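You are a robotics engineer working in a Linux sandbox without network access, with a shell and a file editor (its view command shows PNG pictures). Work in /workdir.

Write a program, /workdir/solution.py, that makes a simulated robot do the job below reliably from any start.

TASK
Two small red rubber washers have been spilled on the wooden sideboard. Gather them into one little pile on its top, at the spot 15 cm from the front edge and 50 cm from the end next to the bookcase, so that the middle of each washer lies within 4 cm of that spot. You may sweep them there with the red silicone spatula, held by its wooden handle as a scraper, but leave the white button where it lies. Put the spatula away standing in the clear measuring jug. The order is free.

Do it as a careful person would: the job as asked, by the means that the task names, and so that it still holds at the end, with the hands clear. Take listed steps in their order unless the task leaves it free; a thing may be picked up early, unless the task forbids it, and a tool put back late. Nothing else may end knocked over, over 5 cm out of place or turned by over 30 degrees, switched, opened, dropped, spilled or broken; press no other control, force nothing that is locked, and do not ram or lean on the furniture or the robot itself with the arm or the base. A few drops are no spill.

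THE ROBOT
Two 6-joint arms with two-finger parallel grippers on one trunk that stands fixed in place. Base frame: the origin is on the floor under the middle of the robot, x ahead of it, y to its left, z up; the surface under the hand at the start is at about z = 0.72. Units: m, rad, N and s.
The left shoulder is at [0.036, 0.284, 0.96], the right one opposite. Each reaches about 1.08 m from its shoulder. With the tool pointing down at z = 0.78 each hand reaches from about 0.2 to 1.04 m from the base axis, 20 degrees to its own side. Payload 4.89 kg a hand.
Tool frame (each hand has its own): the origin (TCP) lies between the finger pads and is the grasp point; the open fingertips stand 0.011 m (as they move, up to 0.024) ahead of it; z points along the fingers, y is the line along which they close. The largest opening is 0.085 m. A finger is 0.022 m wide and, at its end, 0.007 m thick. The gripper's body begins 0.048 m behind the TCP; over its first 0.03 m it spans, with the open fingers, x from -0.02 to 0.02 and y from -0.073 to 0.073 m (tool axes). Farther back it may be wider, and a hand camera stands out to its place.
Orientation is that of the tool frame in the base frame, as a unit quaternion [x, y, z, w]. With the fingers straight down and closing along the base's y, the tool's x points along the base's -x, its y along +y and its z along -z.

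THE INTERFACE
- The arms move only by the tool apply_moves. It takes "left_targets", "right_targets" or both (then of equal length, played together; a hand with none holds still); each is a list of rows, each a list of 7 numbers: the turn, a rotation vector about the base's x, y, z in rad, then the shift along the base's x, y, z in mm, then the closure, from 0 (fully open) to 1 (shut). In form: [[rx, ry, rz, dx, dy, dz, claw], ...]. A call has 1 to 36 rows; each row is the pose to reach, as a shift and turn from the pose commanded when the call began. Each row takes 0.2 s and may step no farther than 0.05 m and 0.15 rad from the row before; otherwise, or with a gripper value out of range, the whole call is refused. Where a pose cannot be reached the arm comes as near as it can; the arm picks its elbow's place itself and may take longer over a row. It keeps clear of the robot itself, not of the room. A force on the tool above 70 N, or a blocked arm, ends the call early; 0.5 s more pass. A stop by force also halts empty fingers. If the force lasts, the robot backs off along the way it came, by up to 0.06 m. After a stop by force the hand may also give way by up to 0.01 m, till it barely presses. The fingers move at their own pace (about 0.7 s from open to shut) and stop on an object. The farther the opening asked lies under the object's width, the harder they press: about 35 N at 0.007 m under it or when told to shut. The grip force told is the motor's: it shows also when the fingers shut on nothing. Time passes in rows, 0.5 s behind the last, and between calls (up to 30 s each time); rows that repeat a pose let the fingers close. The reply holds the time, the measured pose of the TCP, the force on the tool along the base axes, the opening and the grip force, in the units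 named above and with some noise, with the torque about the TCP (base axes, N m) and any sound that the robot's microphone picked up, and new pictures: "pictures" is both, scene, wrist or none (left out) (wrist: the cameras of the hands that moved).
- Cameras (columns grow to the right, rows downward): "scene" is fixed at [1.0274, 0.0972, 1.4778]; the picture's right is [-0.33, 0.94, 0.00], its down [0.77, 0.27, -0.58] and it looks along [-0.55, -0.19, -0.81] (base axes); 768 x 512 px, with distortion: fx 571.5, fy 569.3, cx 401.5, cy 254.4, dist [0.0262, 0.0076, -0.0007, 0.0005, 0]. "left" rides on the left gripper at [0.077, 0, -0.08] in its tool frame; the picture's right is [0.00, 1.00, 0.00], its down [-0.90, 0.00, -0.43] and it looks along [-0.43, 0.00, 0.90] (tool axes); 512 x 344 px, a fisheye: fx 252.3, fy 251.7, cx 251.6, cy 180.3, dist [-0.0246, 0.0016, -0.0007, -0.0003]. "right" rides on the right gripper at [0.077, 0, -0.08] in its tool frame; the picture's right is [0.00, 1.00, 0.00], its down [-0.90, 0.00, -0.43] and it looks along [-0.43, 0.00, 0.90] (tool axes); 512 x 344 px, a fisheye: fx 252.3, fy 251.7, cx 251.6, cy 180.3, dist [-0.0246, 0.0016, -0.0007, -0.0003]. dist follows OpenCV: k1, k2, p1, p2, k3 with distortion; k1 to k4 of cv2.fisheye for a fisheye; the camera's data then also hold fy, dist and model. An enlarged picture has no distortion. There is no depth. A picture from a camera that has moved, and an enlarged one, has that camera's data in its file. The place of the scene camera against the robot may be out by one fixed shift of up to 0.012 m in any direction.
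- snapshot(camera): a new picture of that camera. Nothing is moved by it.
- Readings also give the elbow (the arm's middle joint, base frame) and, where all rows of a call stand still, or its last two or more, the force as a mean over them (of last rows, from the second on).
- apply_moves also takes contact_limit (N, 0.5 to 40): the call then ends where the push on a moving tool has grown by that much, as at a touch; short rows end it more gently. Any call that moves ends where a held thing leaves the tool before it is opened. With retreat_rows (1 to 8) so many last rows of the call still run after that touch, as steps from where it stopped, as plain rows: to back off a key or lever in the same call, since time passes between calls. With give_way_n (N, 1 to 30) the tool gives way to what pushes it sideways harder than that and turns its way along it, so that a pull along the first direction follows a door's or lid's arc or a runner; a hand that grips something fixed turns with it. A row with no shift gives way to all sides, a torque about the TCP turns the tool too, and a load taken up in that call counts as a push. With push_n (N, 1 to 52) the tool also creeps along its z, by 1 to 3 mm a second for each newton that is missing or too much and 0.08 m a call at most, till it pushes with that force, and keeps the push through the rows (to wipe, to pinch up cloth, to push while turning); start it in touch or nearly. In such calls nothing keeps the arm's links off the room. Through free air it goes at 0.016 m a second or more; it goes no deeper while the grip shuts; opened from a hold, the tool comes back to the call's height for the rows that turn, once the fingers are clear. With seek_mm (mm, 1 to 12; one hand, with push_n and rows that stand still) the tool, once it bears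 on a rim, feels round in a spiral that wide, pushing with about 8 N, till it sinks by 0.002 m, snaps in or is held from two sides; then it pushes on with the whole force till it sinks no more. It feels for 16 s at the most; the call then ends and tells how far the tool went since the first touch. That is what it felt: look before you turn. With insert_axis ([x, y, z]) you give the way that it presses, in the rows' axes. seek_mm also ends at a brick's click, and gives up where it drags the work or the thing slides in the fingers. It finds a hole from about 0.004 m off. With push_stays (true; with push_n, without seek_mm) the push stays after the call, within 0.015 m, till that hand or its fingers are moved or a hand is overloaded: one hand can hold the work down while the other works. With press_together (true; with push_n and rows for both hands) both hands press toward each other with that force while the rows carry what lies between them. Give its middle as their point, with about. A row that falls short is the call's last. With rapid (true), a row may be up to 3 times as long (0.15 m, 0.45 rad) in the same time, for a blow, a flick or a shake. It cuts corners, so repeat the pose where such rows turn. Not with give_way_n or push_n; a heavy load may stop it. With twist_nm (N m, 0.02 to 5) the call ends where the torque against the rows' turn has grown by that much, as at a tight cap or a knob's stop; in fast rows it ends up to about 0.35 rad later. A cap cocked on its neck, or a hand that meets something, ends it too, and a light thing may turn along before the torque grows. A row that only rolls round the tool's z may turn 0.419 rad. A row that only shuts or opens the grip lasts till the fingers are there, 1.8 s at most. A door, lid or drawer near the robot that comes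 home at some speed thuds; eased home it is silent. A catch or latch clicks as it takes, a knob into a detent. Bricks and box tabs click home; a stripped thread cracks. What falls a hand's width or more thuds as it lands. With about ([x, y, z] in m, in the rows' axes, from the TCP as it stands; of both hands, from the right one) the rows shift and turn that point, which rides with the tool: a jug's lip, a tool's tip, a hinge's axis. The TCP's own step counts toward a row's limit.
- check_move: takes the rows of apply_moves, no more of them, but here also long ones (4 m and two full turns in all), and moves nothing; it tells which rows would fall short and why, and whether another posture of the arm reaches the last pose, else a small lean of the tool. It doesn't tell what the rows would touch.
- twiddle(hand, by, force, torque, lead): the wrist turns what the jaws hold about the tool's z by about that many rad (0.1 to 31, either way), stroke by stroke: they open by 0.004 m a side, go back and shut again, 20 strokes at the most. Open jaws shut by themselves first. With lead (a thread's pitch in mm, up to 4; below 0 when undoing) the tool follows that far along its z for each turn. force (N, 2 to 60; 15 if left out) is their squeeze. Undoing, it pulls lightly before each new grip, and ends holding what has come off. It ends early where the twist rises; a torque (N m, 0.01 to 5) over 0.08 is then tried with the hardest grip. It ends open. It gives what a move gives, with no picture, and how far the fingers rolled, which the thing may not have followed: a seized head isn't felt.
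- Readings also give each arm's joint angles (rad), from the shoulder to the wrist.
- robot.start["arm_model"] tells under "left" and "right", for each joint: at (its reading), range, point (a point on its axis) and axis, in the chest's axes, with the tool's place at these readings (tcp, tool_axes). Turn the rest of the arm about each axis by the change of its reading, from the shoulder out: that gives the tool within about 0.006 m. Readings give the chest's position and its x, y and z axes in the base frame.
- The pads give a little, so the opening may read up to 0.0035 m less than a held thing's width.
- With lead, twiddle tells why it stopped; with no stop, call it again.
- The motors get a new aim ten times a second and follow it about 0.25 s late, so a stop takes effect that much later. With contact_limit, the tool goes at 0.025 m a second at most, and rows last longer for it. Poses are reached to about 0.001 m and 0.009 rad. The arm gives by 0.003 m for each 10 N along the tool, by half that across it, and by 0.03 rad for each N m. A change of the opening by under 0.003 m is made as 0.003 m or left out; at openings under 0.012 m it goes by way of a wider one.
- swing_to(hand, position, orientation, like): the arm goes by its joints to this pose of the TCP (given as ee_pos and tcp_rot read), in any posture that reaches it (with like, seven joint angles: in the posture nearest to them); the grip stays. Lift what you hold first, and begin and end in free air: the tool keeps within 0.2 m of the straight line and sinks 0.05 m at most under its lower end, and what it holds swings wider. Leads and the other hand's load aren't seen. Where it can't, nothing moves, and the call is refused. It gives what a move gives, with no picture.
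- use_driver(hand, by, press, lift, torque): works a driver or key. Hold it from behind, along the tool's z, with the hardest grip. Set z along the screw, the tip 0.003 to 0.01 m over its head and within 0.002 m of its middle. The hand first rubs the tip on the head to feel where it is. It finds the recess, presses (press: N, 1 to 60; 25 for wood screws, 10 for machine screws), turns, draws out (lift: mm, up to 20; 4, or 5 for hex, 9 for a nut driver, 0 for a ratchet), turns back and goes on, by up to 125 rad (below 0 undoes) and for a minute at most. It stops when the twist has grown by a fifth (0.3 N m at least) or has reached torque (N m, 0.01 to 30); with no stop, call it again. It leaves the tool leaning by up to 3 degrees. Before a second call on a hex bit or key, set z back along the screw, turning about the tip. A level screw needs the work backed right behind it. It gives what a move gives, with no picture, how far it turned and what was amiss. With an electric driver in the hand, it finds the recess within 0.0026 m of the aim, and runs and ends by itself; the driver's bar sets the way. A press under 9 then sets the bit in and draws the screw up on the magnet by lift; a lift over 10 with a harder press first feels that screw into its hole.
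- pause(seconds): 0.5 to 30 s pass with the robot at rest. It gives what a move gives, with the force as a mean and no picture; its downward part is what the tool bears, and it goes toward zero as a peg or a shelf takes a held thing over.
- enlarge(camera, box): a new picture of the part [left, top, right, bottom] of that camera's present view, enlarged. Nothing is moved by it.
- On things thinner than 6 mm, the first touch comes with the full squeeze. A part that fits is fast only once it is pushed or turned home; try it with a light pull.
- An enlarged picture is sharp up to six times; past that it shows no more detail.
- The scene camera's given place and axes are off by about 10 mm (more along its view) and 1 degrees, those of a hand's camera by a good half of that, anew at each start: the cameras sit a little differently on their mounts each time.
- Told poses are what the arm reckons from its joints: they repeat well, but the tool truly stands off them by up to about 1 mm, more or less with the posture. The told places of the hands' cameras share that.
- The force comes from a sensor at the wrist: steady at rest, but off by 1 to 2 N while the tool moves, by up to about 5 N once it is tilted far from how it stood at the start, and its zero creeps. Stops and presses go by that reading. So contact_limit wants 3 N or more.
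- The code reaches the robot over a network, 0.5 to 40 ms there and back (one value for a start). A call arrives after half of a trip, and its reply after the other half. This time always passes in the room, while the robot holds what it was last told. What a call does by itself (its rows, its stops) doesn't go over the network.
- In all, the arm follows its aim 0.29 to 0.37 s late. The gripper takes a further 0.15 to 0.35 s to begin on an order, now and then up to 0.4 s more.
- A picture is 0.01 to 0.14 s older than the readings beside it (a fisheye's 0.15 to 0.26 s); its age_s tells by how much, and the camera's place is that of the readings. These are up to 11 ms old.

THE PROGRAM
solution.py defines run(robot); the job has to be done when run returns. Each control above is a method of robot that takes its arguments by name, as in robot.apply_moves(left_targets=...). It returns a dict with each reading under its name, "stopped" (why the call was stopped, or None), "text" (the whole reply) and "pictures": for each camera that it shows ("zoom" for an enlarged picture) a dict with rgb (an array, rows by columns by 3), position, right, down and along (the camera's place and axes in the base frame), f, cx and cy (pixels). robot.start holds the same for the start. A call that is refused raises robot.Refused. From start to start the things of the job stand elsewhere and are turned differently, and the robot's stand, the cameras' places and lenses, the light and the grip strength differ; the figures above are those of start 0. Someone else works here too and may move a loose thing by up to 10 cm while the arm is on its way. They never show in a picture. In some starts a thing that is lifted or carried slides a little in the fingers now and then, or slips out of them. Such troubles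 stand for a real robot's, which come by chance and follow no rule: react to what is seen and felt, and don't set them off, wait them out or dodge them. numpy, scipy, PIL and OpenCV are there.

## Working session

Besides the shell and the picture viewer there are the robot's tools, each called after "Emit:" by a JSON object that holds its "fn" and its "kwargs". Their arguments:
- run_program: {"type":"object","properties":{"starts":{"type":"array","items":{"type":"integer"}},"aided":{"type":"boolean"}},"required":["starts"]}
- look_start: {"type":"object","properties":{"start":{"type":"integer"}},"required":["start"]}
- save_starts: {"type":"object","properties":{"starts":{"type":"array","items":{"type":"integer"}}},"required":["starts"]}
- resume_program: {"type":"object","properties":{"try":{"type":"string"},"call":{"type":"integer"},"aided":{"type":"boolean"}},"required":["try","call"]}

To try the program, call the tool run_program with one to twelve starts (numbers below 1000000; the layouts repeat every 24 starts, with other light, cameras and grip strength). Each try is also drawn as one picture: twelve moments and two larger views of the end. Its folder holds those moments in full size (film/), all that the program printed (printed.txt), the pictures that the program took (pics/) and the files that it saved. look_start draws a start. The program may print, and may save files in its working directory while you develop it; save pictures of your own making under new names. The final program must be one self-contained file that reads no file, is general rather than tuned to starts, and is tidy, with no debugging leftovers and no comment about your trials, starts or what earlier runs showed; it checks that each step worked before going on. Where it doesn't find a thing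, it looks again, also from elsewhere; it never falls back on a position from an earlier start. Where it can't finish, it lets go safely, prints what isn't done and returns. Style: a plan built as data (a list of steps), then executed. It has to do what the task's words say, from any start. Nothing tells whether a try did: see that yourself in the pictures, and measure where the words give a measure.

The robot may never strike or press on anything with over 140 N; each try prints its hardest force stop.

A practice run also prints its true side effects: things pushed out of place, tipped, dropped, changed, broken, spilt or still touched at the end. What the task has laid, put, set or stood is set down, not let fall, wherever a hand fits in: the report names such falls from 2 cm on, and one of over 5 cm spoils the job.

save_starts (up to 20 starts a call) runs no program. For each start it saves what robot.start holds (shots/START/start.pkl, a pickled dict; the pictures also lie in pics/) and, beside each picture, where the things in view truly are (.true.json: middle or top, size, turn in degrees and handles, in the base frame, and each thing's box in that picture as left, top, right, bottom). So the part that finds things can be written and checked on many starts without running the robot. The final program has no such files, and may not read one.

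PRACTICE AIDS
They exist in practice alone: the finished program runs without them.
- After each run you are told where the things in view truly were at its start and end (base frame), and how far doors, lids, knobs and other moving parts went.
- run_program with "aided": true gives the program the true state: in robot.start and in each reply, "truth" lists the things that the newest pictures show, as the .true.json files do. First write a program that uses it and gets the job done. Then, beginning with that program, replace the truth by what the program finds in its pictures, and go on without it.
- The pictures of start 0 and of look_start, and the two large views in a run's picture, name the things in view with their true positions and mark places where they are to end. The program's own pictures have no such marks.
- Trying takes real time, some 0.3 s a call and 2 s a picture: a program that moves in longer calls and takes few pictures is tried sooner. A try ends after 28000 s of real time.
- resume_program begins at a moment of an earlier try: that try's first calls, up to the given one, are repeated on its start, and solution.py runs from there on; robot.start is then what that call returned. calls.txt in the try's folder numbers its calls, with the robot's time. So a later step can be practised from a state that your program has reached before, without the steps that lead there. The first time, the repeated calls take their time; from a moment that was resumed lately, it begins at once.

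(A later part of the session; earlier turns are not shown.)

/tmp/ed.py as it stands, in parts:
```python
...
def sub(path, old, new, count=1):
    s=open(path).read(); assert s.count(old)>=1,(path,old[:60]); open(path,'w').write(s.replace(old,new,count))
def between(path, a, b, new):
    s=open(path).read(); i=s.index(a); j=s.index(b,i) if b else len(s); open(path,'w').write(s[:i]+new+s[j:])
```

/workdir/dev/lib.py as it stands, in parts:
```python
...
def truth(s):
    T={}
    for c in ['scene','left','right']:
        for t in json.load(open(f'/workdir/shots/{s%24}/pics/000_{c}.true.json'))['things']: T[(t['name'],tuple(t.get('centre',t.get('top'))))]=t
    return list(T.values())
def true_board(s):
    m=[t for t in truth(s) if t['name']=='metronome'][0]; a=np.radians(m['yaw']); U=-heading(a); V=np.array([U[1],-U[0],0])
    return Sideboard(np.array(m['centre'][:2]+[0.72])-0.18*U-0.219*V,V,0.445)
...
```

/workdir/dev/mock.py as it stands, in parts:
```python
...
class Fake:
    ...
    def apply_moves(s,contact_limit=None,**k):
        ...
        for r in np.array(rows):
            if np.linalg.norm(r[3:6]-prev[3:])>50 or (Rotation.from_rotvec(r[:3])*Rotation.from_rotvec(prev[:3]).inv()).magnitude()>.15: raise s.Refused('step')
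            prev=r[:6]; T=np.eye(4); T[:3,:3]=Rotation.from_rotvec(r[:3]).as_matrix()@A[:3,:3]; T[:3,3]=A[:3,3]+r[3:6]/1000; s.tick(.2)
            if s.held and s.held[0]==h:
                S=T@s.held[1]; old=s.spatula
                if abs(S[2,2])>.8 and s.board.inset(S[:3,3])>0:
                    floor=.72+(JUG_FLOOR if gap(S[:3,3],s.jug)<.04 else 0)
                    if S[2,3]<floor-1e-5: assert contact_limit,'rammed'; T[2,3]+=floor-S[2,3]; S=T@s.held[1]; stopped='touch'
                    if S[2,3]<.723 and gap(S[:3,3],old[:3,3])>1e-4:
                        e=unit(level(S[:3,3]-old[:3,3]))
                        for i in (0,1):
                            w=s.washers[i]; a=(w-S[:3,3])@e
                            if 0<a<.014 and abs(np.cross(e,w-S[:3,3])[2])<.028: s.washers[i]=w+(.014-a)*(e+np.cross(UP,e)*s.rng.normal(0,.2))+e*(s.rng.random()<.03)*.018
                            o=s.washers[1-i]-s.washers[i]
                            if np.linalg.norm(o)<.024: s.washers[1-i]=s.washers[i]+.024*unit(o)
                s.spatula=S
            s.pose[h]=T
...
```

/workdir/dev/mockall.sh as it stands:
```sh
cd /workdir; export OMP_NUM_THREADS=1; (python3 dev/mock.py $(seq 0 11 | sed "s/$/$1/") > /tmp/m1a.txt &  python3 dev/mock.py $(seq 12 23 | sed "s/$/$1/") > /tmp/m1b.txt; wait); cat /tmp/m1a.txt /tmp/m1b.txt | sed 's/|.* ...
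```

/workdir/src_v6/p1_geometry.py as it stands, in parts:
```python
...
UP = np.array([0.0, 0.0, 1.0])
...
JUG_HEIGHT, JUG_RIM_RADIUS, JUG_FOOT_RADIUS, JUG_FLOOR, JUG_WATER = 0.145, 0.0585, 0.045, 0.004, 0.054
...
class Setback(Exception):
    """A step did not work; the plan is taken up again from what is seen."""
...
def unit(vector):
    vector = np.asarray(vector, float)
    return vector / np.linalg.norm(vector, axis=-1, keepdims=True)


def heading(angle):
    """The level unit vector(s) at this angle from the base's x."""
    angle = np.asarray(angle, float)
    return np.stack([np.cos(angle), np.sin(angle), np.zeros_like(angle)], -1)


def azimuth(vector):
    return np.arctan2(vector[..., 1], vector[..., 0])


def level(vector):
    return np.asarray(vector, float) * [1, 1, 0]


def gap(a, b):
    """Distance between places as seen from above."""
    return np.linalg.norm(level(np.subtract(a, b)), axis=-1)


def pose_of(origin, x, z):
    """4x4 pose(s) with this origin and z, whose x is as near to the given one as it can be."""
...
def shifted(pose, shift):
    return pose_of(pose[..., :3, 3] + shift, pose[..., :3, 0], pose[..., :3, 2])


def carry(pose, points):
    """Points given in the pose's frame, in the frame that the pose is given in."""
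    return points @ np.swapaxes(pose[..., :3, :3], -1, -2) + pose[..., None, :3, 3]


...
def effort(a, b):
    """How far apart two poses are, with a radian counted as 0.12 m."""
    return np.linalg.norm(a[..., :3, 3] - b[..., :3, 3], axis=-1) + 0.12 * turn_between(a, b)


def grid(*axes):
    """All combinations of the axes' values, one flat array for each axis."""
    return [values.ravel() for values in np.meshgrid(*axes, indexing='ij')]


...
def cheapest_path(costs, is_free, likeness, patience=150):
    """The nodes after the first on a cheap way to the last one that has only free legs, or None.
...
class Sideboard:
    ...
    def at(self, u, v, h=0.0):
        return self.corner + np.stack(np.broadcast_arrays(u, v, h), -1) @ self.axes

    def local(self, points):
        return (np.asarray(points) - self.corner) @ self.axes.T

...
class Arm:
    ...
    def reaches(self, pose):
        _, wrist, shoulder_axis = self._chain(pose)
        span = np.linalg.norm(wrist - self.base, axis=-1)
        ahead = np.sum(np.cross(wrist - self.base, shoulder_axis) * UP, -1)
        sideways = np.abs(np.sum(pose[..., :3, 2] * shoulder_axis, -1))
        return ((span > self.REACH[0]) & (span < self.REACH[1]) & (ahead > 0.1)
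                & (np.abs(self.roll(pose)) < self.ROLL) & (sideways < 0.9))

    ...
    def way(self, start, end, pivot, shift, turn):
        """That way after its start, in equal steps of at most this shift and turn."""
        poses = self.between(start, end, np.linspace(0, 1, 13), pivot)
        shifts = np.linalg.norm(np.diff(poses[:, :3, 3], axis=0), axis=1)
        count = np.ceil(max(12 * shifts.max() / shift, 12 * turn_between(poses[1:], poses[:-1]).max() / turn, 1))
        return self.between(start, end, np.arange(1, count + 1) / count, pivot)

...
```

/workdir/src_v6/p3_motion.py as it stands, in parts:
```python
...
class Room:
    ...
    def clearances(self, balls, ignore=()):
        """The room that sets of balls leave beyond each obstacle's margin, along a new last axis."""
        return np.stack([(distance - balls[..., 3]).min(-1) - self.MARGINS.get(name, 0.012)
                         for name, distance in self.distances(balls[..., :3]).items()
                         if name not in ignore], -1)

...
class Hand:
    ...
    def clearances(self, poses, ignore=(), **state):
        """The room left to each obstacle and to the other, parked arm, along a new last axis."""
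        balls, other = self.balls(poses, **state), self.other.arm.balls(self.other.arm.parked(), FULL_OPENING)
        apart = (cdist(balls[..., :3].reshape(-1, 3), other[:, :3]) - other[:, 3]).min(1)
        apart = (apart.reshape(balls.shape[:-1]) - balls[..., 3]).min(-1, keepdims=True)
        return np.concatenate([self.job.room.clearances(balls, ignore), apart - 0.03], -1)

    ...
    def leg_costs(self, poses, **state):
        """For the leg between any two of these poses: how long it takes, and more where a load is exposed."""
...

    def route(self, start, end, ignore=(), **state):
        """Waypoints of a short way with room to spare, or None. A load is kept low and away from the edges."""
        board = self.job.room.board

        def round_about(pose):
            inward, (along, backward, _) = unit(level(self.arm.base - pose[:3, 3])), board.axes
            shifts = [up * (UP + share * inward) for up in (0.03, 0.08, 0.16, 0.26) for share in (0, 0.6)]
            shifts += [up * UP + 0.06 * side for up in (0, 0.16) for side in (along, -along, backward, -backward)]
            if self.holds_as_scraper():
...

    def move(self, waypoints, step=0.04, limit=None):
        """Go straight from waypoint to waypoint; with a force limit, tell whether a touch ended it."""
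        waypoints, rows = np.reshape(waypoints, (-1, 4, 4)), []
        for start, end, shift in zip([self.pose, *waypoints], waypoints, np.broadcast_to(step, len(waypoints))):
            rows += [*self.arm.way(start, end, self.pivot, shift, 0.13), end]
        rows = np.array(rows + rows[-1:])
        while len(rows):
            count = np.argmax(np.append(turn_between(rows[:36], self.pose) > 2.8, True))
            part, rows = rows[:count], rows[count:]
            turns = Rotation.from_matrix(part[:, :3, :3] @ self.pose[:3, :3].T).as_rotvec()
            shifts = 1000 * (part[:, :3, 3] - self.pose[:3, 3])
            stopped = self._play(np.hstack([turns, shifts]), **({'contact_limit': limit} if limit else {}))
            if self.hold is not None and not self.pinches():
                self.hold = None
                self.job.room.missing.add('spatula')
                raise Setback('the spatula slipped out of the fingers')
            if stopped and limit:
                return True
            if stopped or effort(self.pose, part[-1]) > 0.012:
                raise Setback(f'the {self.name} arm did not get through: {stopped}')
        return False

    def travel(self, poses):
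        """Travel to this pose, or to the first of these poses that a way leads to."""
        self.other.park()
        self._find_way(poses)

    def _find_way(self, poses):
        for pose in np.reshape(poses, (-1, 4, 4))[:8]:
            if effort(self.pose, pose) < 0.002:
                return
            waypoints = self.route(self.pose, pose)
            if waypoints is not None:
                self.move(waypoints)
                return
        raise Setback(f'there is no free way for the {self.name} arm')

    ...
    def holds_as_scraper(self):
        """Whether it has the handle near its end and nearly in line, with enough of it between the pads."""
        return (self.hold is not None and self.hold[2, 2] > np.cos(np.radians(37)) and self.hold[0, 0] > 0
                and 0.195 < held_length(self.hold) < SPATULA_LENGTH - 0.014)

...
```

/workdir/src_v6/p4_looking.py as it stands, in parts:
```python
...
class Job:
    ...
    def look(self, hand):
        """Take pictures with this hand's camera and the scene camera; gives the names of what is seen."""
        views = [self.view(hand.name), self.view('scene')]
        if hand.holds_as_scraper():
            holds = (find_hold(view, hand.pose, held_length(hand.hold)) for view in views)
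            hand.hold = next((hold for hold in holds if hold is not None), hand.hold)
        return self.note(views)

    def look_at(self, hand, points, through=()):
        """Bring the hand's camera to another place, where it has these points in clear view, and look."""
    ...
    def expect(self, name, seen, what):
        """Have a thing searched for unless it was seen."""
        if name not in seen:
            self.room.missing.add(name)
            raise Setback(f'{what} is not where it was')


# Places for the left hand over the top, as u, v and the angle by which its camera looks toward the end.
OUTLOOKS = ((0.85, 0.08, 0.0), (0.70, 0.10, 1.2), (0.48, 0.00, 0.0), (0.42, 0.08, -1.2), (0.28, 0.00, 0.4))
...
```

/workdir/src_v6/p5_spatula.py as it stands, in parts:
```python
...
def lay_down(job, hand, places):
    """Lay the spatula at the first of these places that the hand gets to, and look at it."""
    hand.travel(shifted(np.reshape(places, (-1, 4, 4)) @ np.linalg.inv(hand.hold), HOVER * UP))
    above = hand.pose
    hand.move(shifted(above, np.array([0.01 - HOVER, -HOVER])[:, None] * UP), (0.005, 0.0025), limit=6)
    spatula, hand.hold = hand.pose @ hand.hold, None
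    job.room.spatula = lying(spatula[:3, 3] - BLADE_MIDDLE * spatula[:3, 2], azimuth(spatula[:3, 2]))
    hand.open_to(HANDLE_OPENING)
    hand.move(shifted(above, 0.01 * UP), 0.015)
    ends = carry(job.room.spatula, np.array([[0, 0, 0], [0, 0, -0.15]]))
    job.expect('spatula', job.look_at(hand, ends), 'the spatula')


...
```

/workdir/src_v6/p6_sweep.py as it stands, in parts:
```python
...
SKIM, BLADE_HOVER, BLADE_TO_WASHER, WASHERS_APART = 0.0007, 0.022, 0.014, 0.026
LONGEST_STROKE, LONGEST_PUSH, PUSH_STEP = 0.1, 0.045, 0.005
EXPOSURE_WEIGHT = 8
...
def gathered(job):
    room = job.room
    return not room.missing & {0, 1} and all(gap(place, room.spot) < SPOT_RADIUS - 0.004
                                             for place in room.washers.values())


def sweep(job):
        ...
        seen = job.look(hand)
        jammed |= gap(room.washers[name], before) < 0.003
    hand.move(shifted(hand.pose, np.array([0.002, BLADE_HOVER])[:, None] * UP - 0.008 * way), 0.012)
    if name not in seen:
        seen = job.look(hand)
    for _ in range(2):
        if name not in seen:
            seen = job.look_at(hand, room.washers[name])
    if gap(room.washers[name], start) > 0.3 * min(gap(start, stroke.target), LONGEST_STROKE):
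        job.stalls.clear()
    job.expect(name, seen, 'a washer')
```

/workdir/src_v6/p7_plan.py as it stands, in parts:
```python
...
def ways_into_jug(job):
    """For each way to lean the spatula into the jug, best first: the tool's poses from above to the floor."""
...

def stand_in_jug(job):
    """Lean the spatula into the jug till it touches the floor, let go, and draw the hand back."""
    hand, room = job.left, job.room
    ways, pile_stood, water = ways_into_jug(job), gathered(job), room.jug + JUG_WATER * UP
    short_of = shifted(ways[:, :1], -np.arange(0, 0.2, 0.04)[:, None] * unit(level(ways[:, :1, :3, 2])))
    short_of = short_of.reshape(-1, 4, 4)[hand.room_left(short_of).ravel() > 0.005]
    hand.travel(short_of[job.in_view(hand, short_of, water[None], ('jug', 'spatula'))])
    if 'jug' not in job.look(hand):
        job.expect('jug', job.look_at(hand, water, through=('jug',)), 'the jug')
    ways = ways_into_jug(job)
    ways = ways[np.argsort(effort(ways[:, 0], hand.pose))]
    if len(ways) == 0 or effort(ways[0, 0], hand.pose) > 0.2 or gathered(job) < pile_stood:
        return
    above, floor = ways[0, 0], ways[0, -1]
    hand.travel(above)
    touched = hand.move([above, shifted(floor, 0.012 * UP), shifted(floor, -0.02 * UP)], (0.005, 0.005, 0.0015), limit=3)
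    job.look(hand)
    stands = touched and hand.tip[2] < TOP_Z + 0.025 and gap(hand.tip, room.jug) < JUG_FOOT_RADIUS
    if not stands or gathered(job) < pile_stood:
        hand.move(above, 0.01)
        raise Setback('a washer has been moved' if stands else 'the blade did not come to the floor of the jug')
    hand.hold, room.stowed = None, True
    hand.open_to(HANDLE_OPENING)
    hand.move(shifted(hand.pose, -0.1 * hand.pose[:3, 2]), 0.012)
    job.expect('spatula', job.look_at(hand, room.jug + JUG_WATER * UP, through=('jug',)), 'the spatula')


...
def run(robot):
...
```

```bash
cd /workdir && export OMP_NUM_THREADS=1; for n in 6 19; do TRACE=1 python3 dev/mock.py $n 2>&1 | cut -c1-120 | awk 'NR%2==1' | head -32; done
```

```text
   72.4 dt0.2 e0.32 [518 212  27] [ 0.21  0.3  -0.93] [ 0.3 -0.9 -0.2]
   72.8 dt0.2 e0.91 [501 198  26] [ 0.15  0.21 -0.97] [ 0.1 -1.  -0.2]
   73.5 dt0.5 e1.02 [484 184  24] [ 0.09  0.12 -0.99] [-0.2 -1.  -0.1]
   73.9 dt0.2 e0.99 [476 178  24] [ 0.06  0.08 -1.  ] [-0.3 -1.  -0.1]
   74.3 dt0.2 e0.49 [459 164  23] [-0.01 -0.   -1.  ] [-0.5 -0.9  0. ]
   94.3 dt0.2 e0.35 [413 132  22] [ 0.01 -0.03 -1.  ] [ 0.1 -1.   0. ]
   94.7 dt0.2 e0.36 [413 126  22] [ 0.04 -0.02 -1.  ] [ 0.4 -0.9  0. ]
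   95.1 dt0.2 e0.31 [413 121  22] [ 0.06 -0.01 -1.  ] [ 0.6 -0.8  0. ]
   95.5 dt0.2 e1.00 [413 116  22] [ 0.09  0.01 -1.  ] [ 0.8 -0.6  0.1]
   95.9 dt0.2 e0.98 [412 110  22] [ 0.11  0.02 -0.99] [ 0.9 -0.4  0.1]
   96.3 dt0.2 e1.02 [412 105  22] [ 0.13  0.03 -0.99] [ 1.  -0.2  0.1]
   121.7 dt0.2 e0.48 [622 238  84] [ 0.23  0.11 -0.97] [ 0.6 -0.8  0.1]
   122.1 dt0.2 e0.32 [641 260  96] [ 0.24  0.11 -0.96] [ 0.4 -0.9 -0. ]
   126.2 dt0.2 e0.46 [796 130 170] [ 0.3   0.17 -0.94] [-0.8 -0.5 -0.3]
   126.6 dt0.2 e1.17 [812  97 170] [ 0.3   0.17 -0.94] [-0.8 -0.5 -0.3]
   128.6 dt0.6 e1.17 [812  97 170] [ 0.3   0.17 -0.94] [-0.8 -0.5 -0.3]
   129.0 dt0.2 e0.93 [835 111 170] [ 0.3   0.17 -0.94] [-0.8 -0.5 -0.3]
   65.0 dt0.2 e0.32 [667 243  34] [ 0.05  0.8  -0.6 ] [-1.   0.2  0.2]
   68.7 dt0.2 e0.78 [621 200  26] [ 0.09  0.3  -0.95] [-0.1 -0.9 -0.3]
   69.1 dt0.2 e1.02 [620 189  25] [ 0.09  0.22 -0.97] [ 0.1 -1.  -0.2]
   69.5 dt0.2 e1.02 [619 177  24] [ 0.09  0.13 -0.99] [ 0.3 -0.9 -0.1]
   69.9 dt0.2 e0.44 [618 166  23] [ 0.09  0.06 -0.99] [ 0.5 -0.8  0. ]
   130.7 dt0.2 e0.37 [465  58  23] [ 0.18  0.05 -0.98] [0.9 0.3 0.2]
   131.1 dt0.2 e1.02 [463  28  23] [ 0.18  0.05 -0.98] [0.9 0.3 0.2]
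   133.5 dt0.2 e0.40 [669 242  91] [ 0.24  0.1  -0.97] [ 0.4 -0.9  0. ]
   133.9 dt0.2 e0.32 [686 260  96] [ 0.25  0.1  -0.96] [ 0.3 -0.9 -0. ]
   134.5 dt0.2 e0.75 [740 234 115] [ 0.26  0.11 -0.96] [-0.  -1.  -0.1]
   134.9 dt0.2 e1.01 [776 217 127] [ 0.27  0.12 -0.95] [-0.2 -1.  -0.2]
   135.3 dt0.2 e0.89 [812 200 139] [ 0.28  0.13 -0.95] [-0.5 -0.9 -0.2]
   135.7 dt0.2 e0.44 [848 183 152] [ 0.29  0.13 -0.95] [-0.6 -0.7 -0.3]
   137.6 dt0.2 e0.80 [903  97 170] [ 0.31  0.14 -0.94] [-0.9 -0.4 -0.3]
   139.6 dt0.6 e0.80 [903  97 170] [ 0.31  0.14 -0.94] [-0.9 -0.4 -0.3]
   140.0 dt0.2 e0.51 [927 108 170] [ 0.31  0.14 -0.94] [-0.9 -0.4 -0.3]
```

```bash
cd /workdir && cat dev/ed.py && python3 - <<'EOF'
exec(open('dev/ed.py').read())
s=open('src/p3_motion.py').read()
a=s.index("    def route(self"); b=s.index("    def move(self")
new='''    def stops_around(self, start, end):
        """Poses that a way might lead through: above and beside the straight one."""
        along, backward, _ = self.job.room.board.axes
        stops = []
        for pose in self.arm.between(start, end, (0, 0.5, 1), self.pivot):
            inward = unit(level(self.arm.base - pose[:3, 3]))
            shifts = [up * (UP + share * inward) for up in (0.03, 0.08, 0.16, 0.26) for share in (0, 0.6)]
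            shifts += [up * UP + 0.06 * side for up in (0, 0.16) for side in (along, -along, backward, -backward)]
            stops.extend(shifted(pose, np.array([*shifts, 0.12 * inward, -0.08 * pose[:3, 2]])))
        return np.array(stops)

    def stops_over_top(self, start, end):
        """More such poses for the scraper: low over the top, and leaning toward one of its flat sides."""
        board, ends = self.job.room.board, np.stack([start, end]) @ self.hold
        u, v = grid([*board.local(ends[:, :3, 3])[:, 0], 0.45, 0.65], (0.12, 0.26))
        tips = np.concatenate([ends[:, :3, 3], board.at(u, v, 0.03)])
        quarter, lean = grid(np.arange(4) * np.pi / 2, (-0.2, 0.2))
        faces = heading(azimuth(board.along) + quarter)
        x, z = np.concatenate([ends[:, :3, 0], faces]), np.concatenate([ends[:, :3, 2], lean[:, None] * faces - UP])
        return pose_of(tips[:, None], x, z).reshape(-1, 4, 4) @ np.linalg.inv(self.hold)

    def route(self, start, end, ignore=(), **state):
        """Waypoints of a short way with room to spare, or None. A load is kept low and away from the edges."""
        def is_free(nodes, least, first, last):
            poses = self.arm.way(nodes[first], nodes[last], self.pivot, 0.012, 0.05)
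            return (np.all(self.arm.reaches(poses) | (effort(poses, start) < 0.015))
                    and np.all(self.clearances(poses, ignore, **state) >= least))

        stops = self.stops_around(start, end)
        if self.holds_as_scraper():
            stops = np.concatenate([stops, self.stops_over_top(start, end)])
        at_ends = self.clearances(np.stack([start, end]), ignore, **state).min(0) - 0.003
        for spare in (0.014, 0.004):
            least = np.minimum(at_ends, spare)
            free = self.arm.reaches(stops) & np.all(self.clearances(stops, ignore, **state) >= least, -1)
            nodes = np.concatenate([[start], stops[free], [end]])
            path = cheapest_path(self.leg_costs(nodes, **state), functools.partial(is_free, nodes, least),
                                 np.exp(-effort(nodes[:, None], nodes) / 0.08))
            if path is not None:
                return nodes[path]
        return None

'''
s=s[:a]+new+s[b:]
s=s.replace("                self.move(waypoints)\n","                self.move(waypoints, 0.04 if self.hold is None else 0.02)\n")
open('src/p3_motion.py','w').write(s)
EOF
sh dev/build.sh; sh dev/mockall.sh "" 110
```

```text
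import re
def sub(path, old, new, count=1):
    s=open(path).read(); assert s.count(old)>=1,(path,old[:60]); open(path,'w').write(s.replace(old,new,count))
def between(path, a, b, new):
    s=open(path).read(); i=s.index(a); j=s.index(b,i) if b else len(s); open(path,'w').write(s[:i]+new+s[j:])
0 175s hold 89 risk 4 trav2.6 travJ1.2 cpu 16| -6b 11f jug | [10, 14] 
1 177s hold 94 risk 3 trav2.2 travJ0.6 cpu 8| 11f 11f jug | [26, 10] 
2 190s hold 113 risk 3 trav1.5 travJ0.6 cpu 3| 11f 11f jug | [18, 10] 
3 221s hold 156 risk 9 trav1.5 swee1.1 travJ4.2 stanJ1.8 cpu 4| 11f -6f 11f 11f jug | [14, 14] 
4 180s hold 102 risk 4 trav1.2 swee1.3 travJ0.7 cpu 2| 11f -6b jug | [14, 10] 
5 227s hold 163 risk 6 trav1.1 travJ3.1 stanJ1.8 cpu 4| 11f 11b -6f 11f jug | [9, 17] 
6 161s hold 92 risk 5 trav0.9 travJ2.5 stanJ1.8 cpu 6| -6b 11f jug | [14, 10] 
7 166s hold 87 risk 3 trav1.5 travJ0.6 cpu 5| -6b -6b jug | [21, 13] 
8 167s hold 90 risk 5 trav0.9 swee0.9 travJ1.7 stanJ1.2 cpu 5| 11f -6b jug | [16, 9] 
9 179s hold 98 risk 6 trav0.8 travJ2.8 stanJ1.8 cpu 5| -6b 11f jug | [15, 14] 
10 170s hold 91 risk 2 trav0.7 travJ0.8 cpu 2| -6b 11f jug | [8, 20] 
11 164s hold 85 risk 2 trav0.7 travJ0.6 cpu 2| 11f 11f jug | [11, 14] 
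12 154s hold 88 risk 8 trav1.5 swee4.1 travJ1.4 stanJ1.0 cpu 3| 11f 11b jug | [8, 18] 
13 220s hold 152 risk 3 trav0.9 travJ0.9 cpu 4| -6b -6f 11f 11f jug | [23, 11] 
14 190s hold 122 risk 9 trav1.4 swee4.0 travJ2.1 stanJ1.5 cpu 6| 11f 11f 11b jug | [10, 15] 
15 205s hold 136 risk 2 trav0.6 travJ0.5 cpu 4| -6b 11f 11b 11f jug | [17, 11] 
16 162s hold 97 risk 5 trav1.3 travJ2.0 stanJ1.1 cpu 2| -6b 11f jug | [6, 19] 
17 167s hold 103 risk 7 trav0.9 travJ4.3 stanJ1.8 cpu 3| -6b 11f jug | [16, 15] 
18 201s hold 123 risk 2 trav0.5 travJ0.6 cpu 3| 11f 11b 11b jug | [21, 10] 
19 175s hold 108 risk 4 trav0.6 travJ1.8 stanJ1.2 cpu 4| -6b 11f jug | [10, 14] 
20 181s hold 104 risk 4 trav0.6 travJ1.8 stanJ1.2 cpu 3| -6b 11f jug | [4, 20] 
21 188s hold 122 risk 3 trav1.3 swee0.7 cpu 3| 11f 11f -6f jug | [15, 24] 
22 240s hold 162 risk 19 trav5.1 swee7.0 travJ4.8 stanJ1.8 cpu 5| -6b -6f* -6f -6f jug | [15, 9] 
23 213s hold 150 risk 6 trav2.9 swee1.2 travJ1.8 cpu 4| -6b 11f* 11f 11f jug | [18, 18] 
```

```bash
cd /workdir && python3 - <<'EOF'
exec(open('dev/ed.py').read())
between('src/p6_sweep.py' if 'def stand_in_jug' in open('src/p6_sweep.py').read() else 'src/p7_plan.py', "    ways, pile_stood, water = ways_into_jug(job)", "    touched = hand.move([above,",
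'''    pile_stood, water = gathered(job), room.jug + JUG_WATER * UP
    job.confirm('jug', hand, water, 'the jug')
    ways = ways_into_jug(job)
    if len(ways) == 0:
        raise Setback('no way was found into the jug')
    if gathered(job) < pile_stood:
        return
    hand.travel(ways[:, 0])
    above, *_, floor = ways[np.argmin(effort(ways[:, 0], hand.pose))]
''')
sub('src/p7_plan.py', "    job.expect('spatula', job.look_at(hand, room.jug + JUG_WATER * UP, through=('jug',)), 'the spatula')\n", "    job.confirm('spatula', hand, room.jug + JUG_WATER * UP, 'the spatula')\n")
EOF
grep -n "look_at\|expect(" src/*.py
```

```text
src/p4_looking.py:34:    def look_at(self, hand, points, through=()):
src/p4_looking.py:133:    def expect(self, name, seen, what):
src/p5_spatula.py:119:    job.expect('spatula', job.look(hand), 'the spatula')
src/p5_spatula.py:144:    job.expect('spatula', job.look_at(hand, ends), 'the spatula')
src/p6_sweep.py:177:            seen = job.look_at(hand, room.washers[name])
src/p6_sweep.py:180:    job.expect(name, seen, 'a washer')
src/p7_plan.py:50:            job.look_at(job.left, job.room.spot)
```

```bash
cd /workdir && python3 - <<'EOF'
exec(open('dev/ed.py').read())
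between('src/p4_looking.py', "    def expect(self", "# Places for the left hand", '''    def confirm(self, name, hand, points, through=()):
        """Look at a thing from elsewhere, twice if need be, and have it searched for unless it is seen."""
        if not any(name in self.look_at(hand, points, through) for _ in range(2)):
            self.miss(name)

    def miss(self, name):
        self.room.missing.add(name)
        raise Setback(f'{"a washer" if name in (0, 1) else "the " + name} is not where it was')


''')
sub('src/p5_spatula.py', "    job.expect('spatula', job.look(hand), 'the spatula')\n", "    if 'spatula' not in job.look(hand):\n        job.miss('spatula')\n")
sub('src/p5_spatula.py', "    ends = carry(job.room.spatula, np.array([[0, 0, 0], [0, 0, -0.15]]))\n    job.expect('spatula', job.look_at(hand, ends), 'the spatula')\n", "    job.confirm('spatula', hand, carry(job.room.spatula, np.array([[0, 0, 0], [0, 0, -0.15]])))\n")
between('src/p6_sweep.py', "    if name not in seen:\n        seen = job.look(hand)", "    if gap(room.washers[name], start) > 0.3", '''    if name not in seen and name not in job.look(hand):
        job.confirm(name, hand, room.washers[name])
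''')
sub('src/p6_sweep.py', "    job.expect(name, seen, 'a washer')\n", "")
sub('src/p7_plan.py', "job.confirm('jug', hand, water, 'the jug')", "job.confirm('jug', hand, room.jug + JUG_WATER * UP, ('jug',))")
sub('src/p7_plan.py', "    pile_stood, water = gathered(job), room.jug + JUG_WATER * UP\n", "    pile_stood = gathered(job)\n")
sub('src/p7_plan.py', "job.confirm('spatula', hand, room.jug + JUG_WATER * UP, 'the spatula')", "job.confirm('spatula', hand, room.jug + JUG_WATER * UP, ('jug',))")
EOF
sh dev/build.sh; sh dev/mockall.sh "" 110
```

```text
0 178s hold 92 risk 5 trav2.6 travJ1.9 cpu 16| -6b 11f jug | [10, 14] 
1 178s hold 98 risk 4 trav2.2 travJ0.7 cpu 7| 11f 11f jug | [26, 10] 
2 191s hold 115 risk 2 trav1.5 travJ0.6 cpu 3| 11f 11f jug | [18, 10] 
3 226s hold 161 risk 4 trav1.5 swee1.1 travJ1.0 cpu 5| 11f -6f 11f 11f jug | [14, 14] 
4 185s hold 107 risk 4 trav1.2 swee1.3 travJ1.0 cpu 2| 11f -6b jug | [14, 10] 
5 238s hold 174 risk 3 trav1.1 travJ1.0 cpu 5| 11f 11b -6f 11f jug | [9, 17] 
6 168s hold 100 risk 3 trav0.9 travJ1.4 cpu 8| -6b 11f jug | [14, 10] 
7 167s hold 88 risk 2 trav1.5 travJ0.5 cpu 6| -6b -6b jug | [21, 13] 
8 175s hold 98 risk 3 trav0.9 swee0.9 travJ0.8 cpu 7| 11f -6b jug | [16, 9] 
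9 182s hold 102 risk 2 trav0.8 travJ0.8 cpu 5| -6b 11f jug | [15, 14] 
10 175s hold 96 risk 2 trav0.7 travJ0.8 cpu 3| -6b 11f jug | [8, 20] 
11 171s hold 92 risk 2 trav0.7 travJ0.9 cpu 3| 11f 11f jug | [11, 14] 
12 157s hold 91 risk 7 trav1.5 swee4.1 travJ0.9 cpu 5| 11f 11b jug | [8, 18] 
13 226s hold 158 risk 2 trav0.9 travJ0.9 cpu 6| -6b -6f 11f 11f jug | [23, 11] 
14 193s hold 125 risk 6 trav1.4 swee4.0 travJ0.7 cpu 8| 11f 11f 11b jug | [10, 15] 
15 207s hold 138 risk 2 trav0.6 cpu 6| -6b 11f 11b 11f jug | [17, 11] 
16 175s hold 111 risk 6 trav1.3 travJ4.4 cpu 4| -6b 11f jug | [6, 19] 
17 173s hold 109 risk 2 trav0.9 travJ1.0 cpu 7| -6b 11f jug | [16, 15] 
18 212s hold 134 risk 2 trav0.5 travJ1.1 cpu 3| 11f 11b 11b jug | [21, 10] 
19 179s hold 112 risk 2 trav0.6 travJ0.9 cpu 4| -6b 11f jug | [10, 14] 
20 188s hold 111 risk 2 trav0.6 travJ0.9 cpu 4| -6b 11f jug | [4, 20] 
21 189s hold 123 risk 3 trav1.4 swee0.7 travJ0.6 cpu 4| 11f 11f -6f jug | [15, 24] 
22 247s hold 169 risk 14 trav5.1 swee7.0 travJ1.7 cpu 6| -6b -6f* -6f -6f jug | [15, 9] 
23 220s hold 158 risk 6 trav2.9 swee1.2 travJ1.4 cpu 5| -6b 11f* 11f 11f jug | [18, 18] 
```

```bash
cd /workdir; cat dev/exp_push12.py; ls runs | grep -c . ; ls runs | grep -E "^(029|030|031)" | tr '\n' ' '
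```

```text
import pickle
COMBOS=[(t,c,v) for t in(11,4,-3) for c in(.7,1.1,1.5) for v in(25,12.5)]
rec=[]; rng=np.random.default_rng()
def experiment(job):
    hand,room=job.left,job.room; b=room.board; keep=list(STYLES)
    name=min(room.washers,key=lambda n:gap(room.washers[n],room.spot)); info={}
    def take(r,guess):
        w=[t for t in r['truth'] if t['name']=='tap washer' and gap(t['centre'],room.washers[1-name])>.01]
        if w: info.update(min(w,key=lambda t:gap(t['centre'],guess))); room.washers[name]=np.array(info['centre'])
        return bool(w)
    def see():
        for cam in('left','scene'):
            r=job.call('snapshot',camera=cam)
            if cam=='left':
                H=find_hold(job.view('left',r['pictures']['left']),hand.pose,held_length(hand.hold)); hand.hold=hand.hold if H is None else H
            if take(r,room.washers[name]): return True
        return False
    try:
        for k in np.concatenate([rng.permutation(len(COMBOS)) for _ in range(4)]):
            tilt,c,v=COMBOS[k]; w=room.washers[name]
            if job.readings['clock']>800: return
            if not hand.holds_as_scraper(): STYLES[:]=keep; put_down(job); return
            STYLES[:]=[Style(np.radians(tilt),f,h,.1*(f<0)+.028-h) for f in(1,-1) for h in(.028,.021)]
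            ends=sorted([b.at(u,v,.002) for u in(.33,.39,.45,.51,.57,.63) for v in(.11,.15,.19)],key=lambda t:-gap(t,w))
            target=next((t for t in ends if gap(t,w)>.07 and gap(t,room.washers[1-name])>.07 and strokes_along(job,name,w,t)),None)
            if target is None: continue
            way=unit(level(target-w)); st=strokes_along(job,name,w,target)[0]; across=np.cross(UP,way)
            hand.travel(shifted(st.blade@np.linalg.inv(hand.hold),BLADE_HOVER*UP)); see(); set_blade_down(hand,st.blade); z0=hand.tip[2]
            a0=np.arctan2(hand.hold[0,2],hand.hold[2,2]); lift=c/1000*UP; pushes=[]
            for n in range(6):
                off=level(room.washers[name]-hand.tip); ahead=off@way-.015; before=dict(info)
                if gap(room.washers[name],target)<.02 or not -.008<ahead<.05 or abs(off@across)>.018: break
                side=(off@across)*across*(abs(off@across)>.005)
                if hand.room_left(shifted(hand.pose,(max(ahead,0)+.02)*way+.002*UP)[None],(0,1)).min()<-.005: break
                pre=[lift+min(ahead-.004,0)*way+side]*2 if n==0 or side.any() else []; x0=min(ahead-.004,0) if pre else 0
                xs=np.linspace(x0,max(ahead,0)+.02,int(np.ceil((max(ahead,0)+.02-x0)/(v*.0002)))+1)[1:]
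                pts=np.array(pre+[lift+side+x*way for x in xs])[:36]; lift=0*UP
                r=job.call('apply_moves',left_targets=[[0,0,0,*(1000*p),1] for p in pts],contact_limit=4)
                if not hand.pinches(): hand.hold=None; room.missing.add('spatula'); raise Setback('slip')
                ok=take(r,hand.tip); off=level(room.washers[name]-hand.tip)
                pushes.append(dict(ok=ok,gap=1000*off@way,side=1000*off@across,z=1000*(hand.tip[2]-z0),stop=r['stopped'] or '',tl=info.get('tilt'),tl0=before.get('tilt'),dyaw=info.get('yaw',0)-before.get('yaw',0)))
                if r['stopped'] or not ok: break
            hand.move(shifted(hand.pose,np.array([0.002,BLADE_HOVER])[:,None]*UP-0.008*way),0.012); see()
            rec.append(dict(tilt=tilt,clear=c,speed=v,face=st.style.face,pushes=pushes,tl=info.get('tilt'),piv=np.degrees(np.arctan2(hand.hold[0,2],hand.hold[2,2])-a0)))
    finally:
        STYLES[:]=keep; pickle.dump(rec,open('strokes.pkl','wb'))
PLAN.insert(3,Step('experiment',experiment,rounds=7,ready=lambda job:job.left.holds_as_scraper() and job.readings['clock']<800,done=lambda job:False))
del PLAN[4:]
PLAN[2]=PLAN[2]._replace(ready=lambda job:job.readings['clock']<750 and not job.room.missing&{'spatula','jug'})
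133
029_start65 029_start66 029_start67 029_start68 029_start69 029_start70 029_start71 029_start72 029_start73 029_start74 029_start75 029_start76 030_start77 030_start78 030_start79 030_start82 030_start85 030_start87 030_start91 030_start92 030_start94 030_start95 030_start96 030_start99 031_start100 031_start101 031_start102 031_start103 031_start104 031_start105 031_start106 031_start109 031_start111 031_start116 031_start118 031_start119 
```

```bash
cd /workdir && export OMP_NUM_THREADS=1; python3 dev/pushes2.py "tilt>20 or tilt!=tilt" $(ls runs | grep -E "^(030|031)") | awk '{print}' | head -40
```

```text
82 72 - f tilt 8.8>5.3 len 44 ahead 29>nan moved nan dyaw nan wt nan h -2.5 
87 57 F b tilt 11.0>10.7 len 45 ahead 30>17 moved 31 dyaw 118 wt 180 h 1.0 
87 74 - f tilt 10.5>5.7 len 42 ahead 15>nan moved nan dyaw nan wt nan h -0.5 
87 82 F f tilt 11.0>10.7 len 43 ahead -4>48 moved 94 dyaw 47 wt 180 h 0.6 
87 85 - f tilt 10.7>10.7 len 33 ahead -46>15 moved 94 dyaw 47 wt 180 h 1.4 
87 88 - f tilt 10.7>10.6 len 30 ahead 15>15 moved 30 dyaw 2 wt 180 h 1.1 
116 75 - f tilt 10.9>9.0 len 47 ahead 25>nan moved nan dyaw nan wt nan h -0.5 
116 78 - f tilt 9.0>8.1 len 10 ahead -15>nan moved nan dyaw nan wt nan h 0.8 STOP
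116 86 F f tilt 11.5>9.8 len 47 ahead -18>nan moved nan dyaw nan wt nan h -1.1 
116 94 F f tilt 11.6>10.4 len 47 ahead -51>60 moved 154 dyaw -45 wt 180 h -0.4 
116 97 - f tilt 10.4>9.6 len 42 ahead 112>21 moved 52 dyaw -14 wt 180 h -0.0 
116 100 - f tilt 9.6>9.2 len 37 ahead 21>18 moved 32 dyaw 6 wt 180 h 0.3 
```

```bash
cd /workdir && sed -i 's/LONGEST_STROKE, LONGEST_PUSH, PUSH_STEP = 0.1, 0.045, 0.005/LONGEST_STROKE, LONGEST_PUSH, PUSH_STEP = 0.1, 0.022, 0.005/' src/p6_sweep.py && sh dev/build.sh && OMP_NUM_THREADS=1 python3 dev/mock.py 3 12 16 22 | cut -c1-200 && rm -rf src_v7 && cp -r src src_v7
```

```text
3 300s hold 236 risk 7 trav2.5 swee3.0 travJ1.0 cpu 5| l:a90,L0.123 laid [0.57 0.18] -0 l:a27,L0.222 11f -6f 11f 11f 11f -6b jug | [19, 19] 
12 169s hold 103 risk 7 trav1.5 swee4.5 cpu 3| l:a90,L0.122 laid [0.58 0.18] -0 l:a27,L0.222 11f 11b jug | [13, 15] 
16 189s hold 125 risk 5 trav1.2 travJ2.9 cpu 5| l:a105,L0.200 laid [0.6  0.18] -0 l:a27,L0.222 -6b 11f jug | [7, 26] 
22 438s hold 274 risk 12 trav5.1 lay_1.6 swee1.0 ?1.6 travJ2.2 cpu 103| r:a90,L0.123 laid [0.67 0.18] -0 l:a27,L0.222 -6b -6f* laid [0.58 0.14] 36 l:a27,L0.222 laid [0.58 0.14] 35 l:a27,L0.224 laid [0
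```

```bash
cd /workdir && export OMP_NUM_THREADS=1; python3 dev/mock.py 22 | cut -c1-900; python3 - <<'EOF'
exec(open('/workdir/dev/lib.py').read())
b=true_board(22)
for t in truth(22):
    if t['name'] in('tap washer','coat button','metronome','water jug'): print(t['name'],(1000*b.local(t.get('centre',t.get('top')))).round())
EOF
```

```text
22 438s hold 273 risk 12 trav5.0 lay_1.6 swee1.0 ?1.6 travJ2.2 cpu 98| r:a90,L0.123 laid [0.67 0.18] -0 l:a27,L0.222 -6b -6f* laid [0.58 0.14] 36 l:a27,L0.222 laid [0.58 0.14] 35 l:a27,L0.224 laid [0.58 0.14] 36 l:a27,L0.223 laid [0.58 0.14] 35 l:a27,L0.222 laid [0.58 0.14] 35 l:a27,L0.222 laid [0.58 0.14] 36 l:a27,L0.223 laid [0.58 0.14] 36 l:a27,L0.222 jug | [367, 17] {'Trying to sweep the washers together at the spot: no way was found to sweep a washer to the spot.': 31, 'Trying to sweep the washers together at the spot: the strokes get nowhere, so the spatula is taken anew.': 7, 'Not done: the washers lie at the spot': 1}
tap washer [ 23. 117.   2.]
tap washer [437.  98.   2.]
water jug [855. 242.   4.]
metronome [180. 219. 105.]
coat button [328. 300.   2.]
```

```bash
cd /workdir && export OMP_NUM_THREADS=1; cat > /tmp/t22.py <<'EOF'
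src=open('/workdir/dev/mock.py').read().split("if __name__=='__main__'")[0]; exec(src)
np.set_printoptions(legacy='1.25',suppress=True,linewidth=200)
_ps=plan_stroke; _np=next_push
def plan_stroke(job,name):
    b=job.room.board; L=lambda p:(1000*b.local(p)).round()[:2]
    try: s=_ps(job,name)
    except Setback:
        print('NO WAY from',L(job.room.washers[name])); pickle.dump(1,open('/tmp/x','wb')); global J; J=job; raise KeyboardInterrupt
    print('stroke',L(job.room.washers[name]),'->',L(s.target),np.degrees(s.style.tilt).round(),s.style.face); return s
def next_push(job,name,stroke,way):
    r=_np(job,name,stroke,way); print('   at',(1000*job.room.board.local(job.room.washers[name])).round()[:2],r is not None); return r
F=Fake(int(sys.argv[1]))
try: run(F)
except KeyboardInterrupt: pass
EOF
python3 /tmp/t22.py 22
```

```text
stroke [437.  98.] -> [510. 147.] -6.0 -1
   at [437.  98.] True
   at [456. 108.] True
   at [469. 117.] True
   at [483. 129.] True
   at [496. 137.] True
   at [516. 156.] False
stroke [ 23. 117.] -> [200.  80.] -6.0 1
   at [ 25. 118.] True
   at [ 46. 115.] True
   at [ 83. 108.] True
   at [105. 107.] True
   at [129. 119.] True
   at [134. 145.] False
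NO WAY from [134. 145.]
```

```bash
cd /workdir && sed -i 's/if S\[2,3\]<.723 and gap(S\[:3,3\],old\[:3,3\])>1e-4:/if S[2,3]<.723 and gap(S[:3,3],old[:3,3])>1e-4 and abs(unit(level(S[:3,3]-old[:3,3]))@S[:3,0])>.5:/' dev/mock.py && sh dev/mockall.sh "" 130
```

```text
0 195s hold 112 risk 4 trav2.5 travJ0.7 cpu 16| -6b 11f jug | [17, 9] 
1 199s hold 119 risk 4 trav2.2 travJ1.0 cpu 10| 11f 11f jug | [9, 26] 
2 220s hold 143 risk 3 trav1.5 travJ0.6 cpu 3| 11f 11f jug | [16, 15] 
3 246s hold 182 risk 3 trav1.4 travJ0.9 cpu 5| 11f -6f 11f jug | [15, 14] 
4 204s hold 127 risk 9 trav1.2 swee6.0 travJ1.6 cpu 3| 11f -6b jug | [9, 23] 
5 292s hold 228 risk 3 trav1.2 travJ1.0 cpu 5| 11f 11b 11f -6f 11f jug | [10, 15] 
6 184s hold 115 risk 3 trav0.9 travJ1.4 cpu 7| -6b 11f jug | [15, 10] 
7 177s hold 98 risk 2 trav1.5 travJ0.5 cpu 6| -6b -6b jug | [21, 9] 
8 188s hold 111 risk 3 trav0.9 swee0.9 travJ0.8 cpu 5| 11f -6b jug | [20, 4] 
9 198s hold 117 risk 2 trav0.8 travJ0.7 cpu 5| -6b 11f jug | [15, 11] 
10 187s hold 107 risk 2 trav0.7 travJ0.8 cpu 3| -6b 11f jug | [13, 15] 
11 185s hold 106 risk 2 trav0.6 travJ0.9 cpu 3| 11f 11b jug | [11, 18] 
12 172s hold 106 risk 7 trav1.5 swee4.5 travJ0.9 cpu 4| 11f 11b jug | [9, 15] 
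13 252s hold 184 risk 3 trav0.8 travJ1.0 cpu 5| -6b -6f 11f jug | [19, 10] 
14 223s hold 155 risk 8 trav1.4 swee5.2 travJ0.7 cpu 8| 11f 11f 11b jug | [2, 23] 
15 193s hold 124 risk 1  cpu 5| -6b 11f jug | [13, 15] 
16 193s hold 128 risk 5 trav1.3 travJ3.0 cpu 6| -6b 11f jug | [15, 10] 
17 189s hold 125 risk 2 trav0.8 travJ1.0 cpu 4| -6b 11f jug | [14, 13] 
18 248s hold 169 risk 2 trav0.5 travJ1.1 cpu 3| 11f 11b 11b jug | [17, 10] 
19 196s hold 129 risk 2 trav0.6 travJ0.9 cpu 3| -6b 11f jug | [15, 12] 
20 203s hold 126 risk 2 trav0.6 travJ0.9 cpu 3| -6b 11f jug | [14, 14] 
21 194s hold 128 risk 3 trav1.3 swee0.7 travJ0.7 cpu 3| 11f 11f jug | [15, 15] 
22 282s hold 204 risk 3 trav1.1 travJ1.4 cpu 7| -6b -6f* -6f 11f jug | [11, 17] 
23 206s hold 143 risk 8 trav2.3 swee4.5 travJ1.4 cpu 5| -6b 11f jug | [20, 16] 
```

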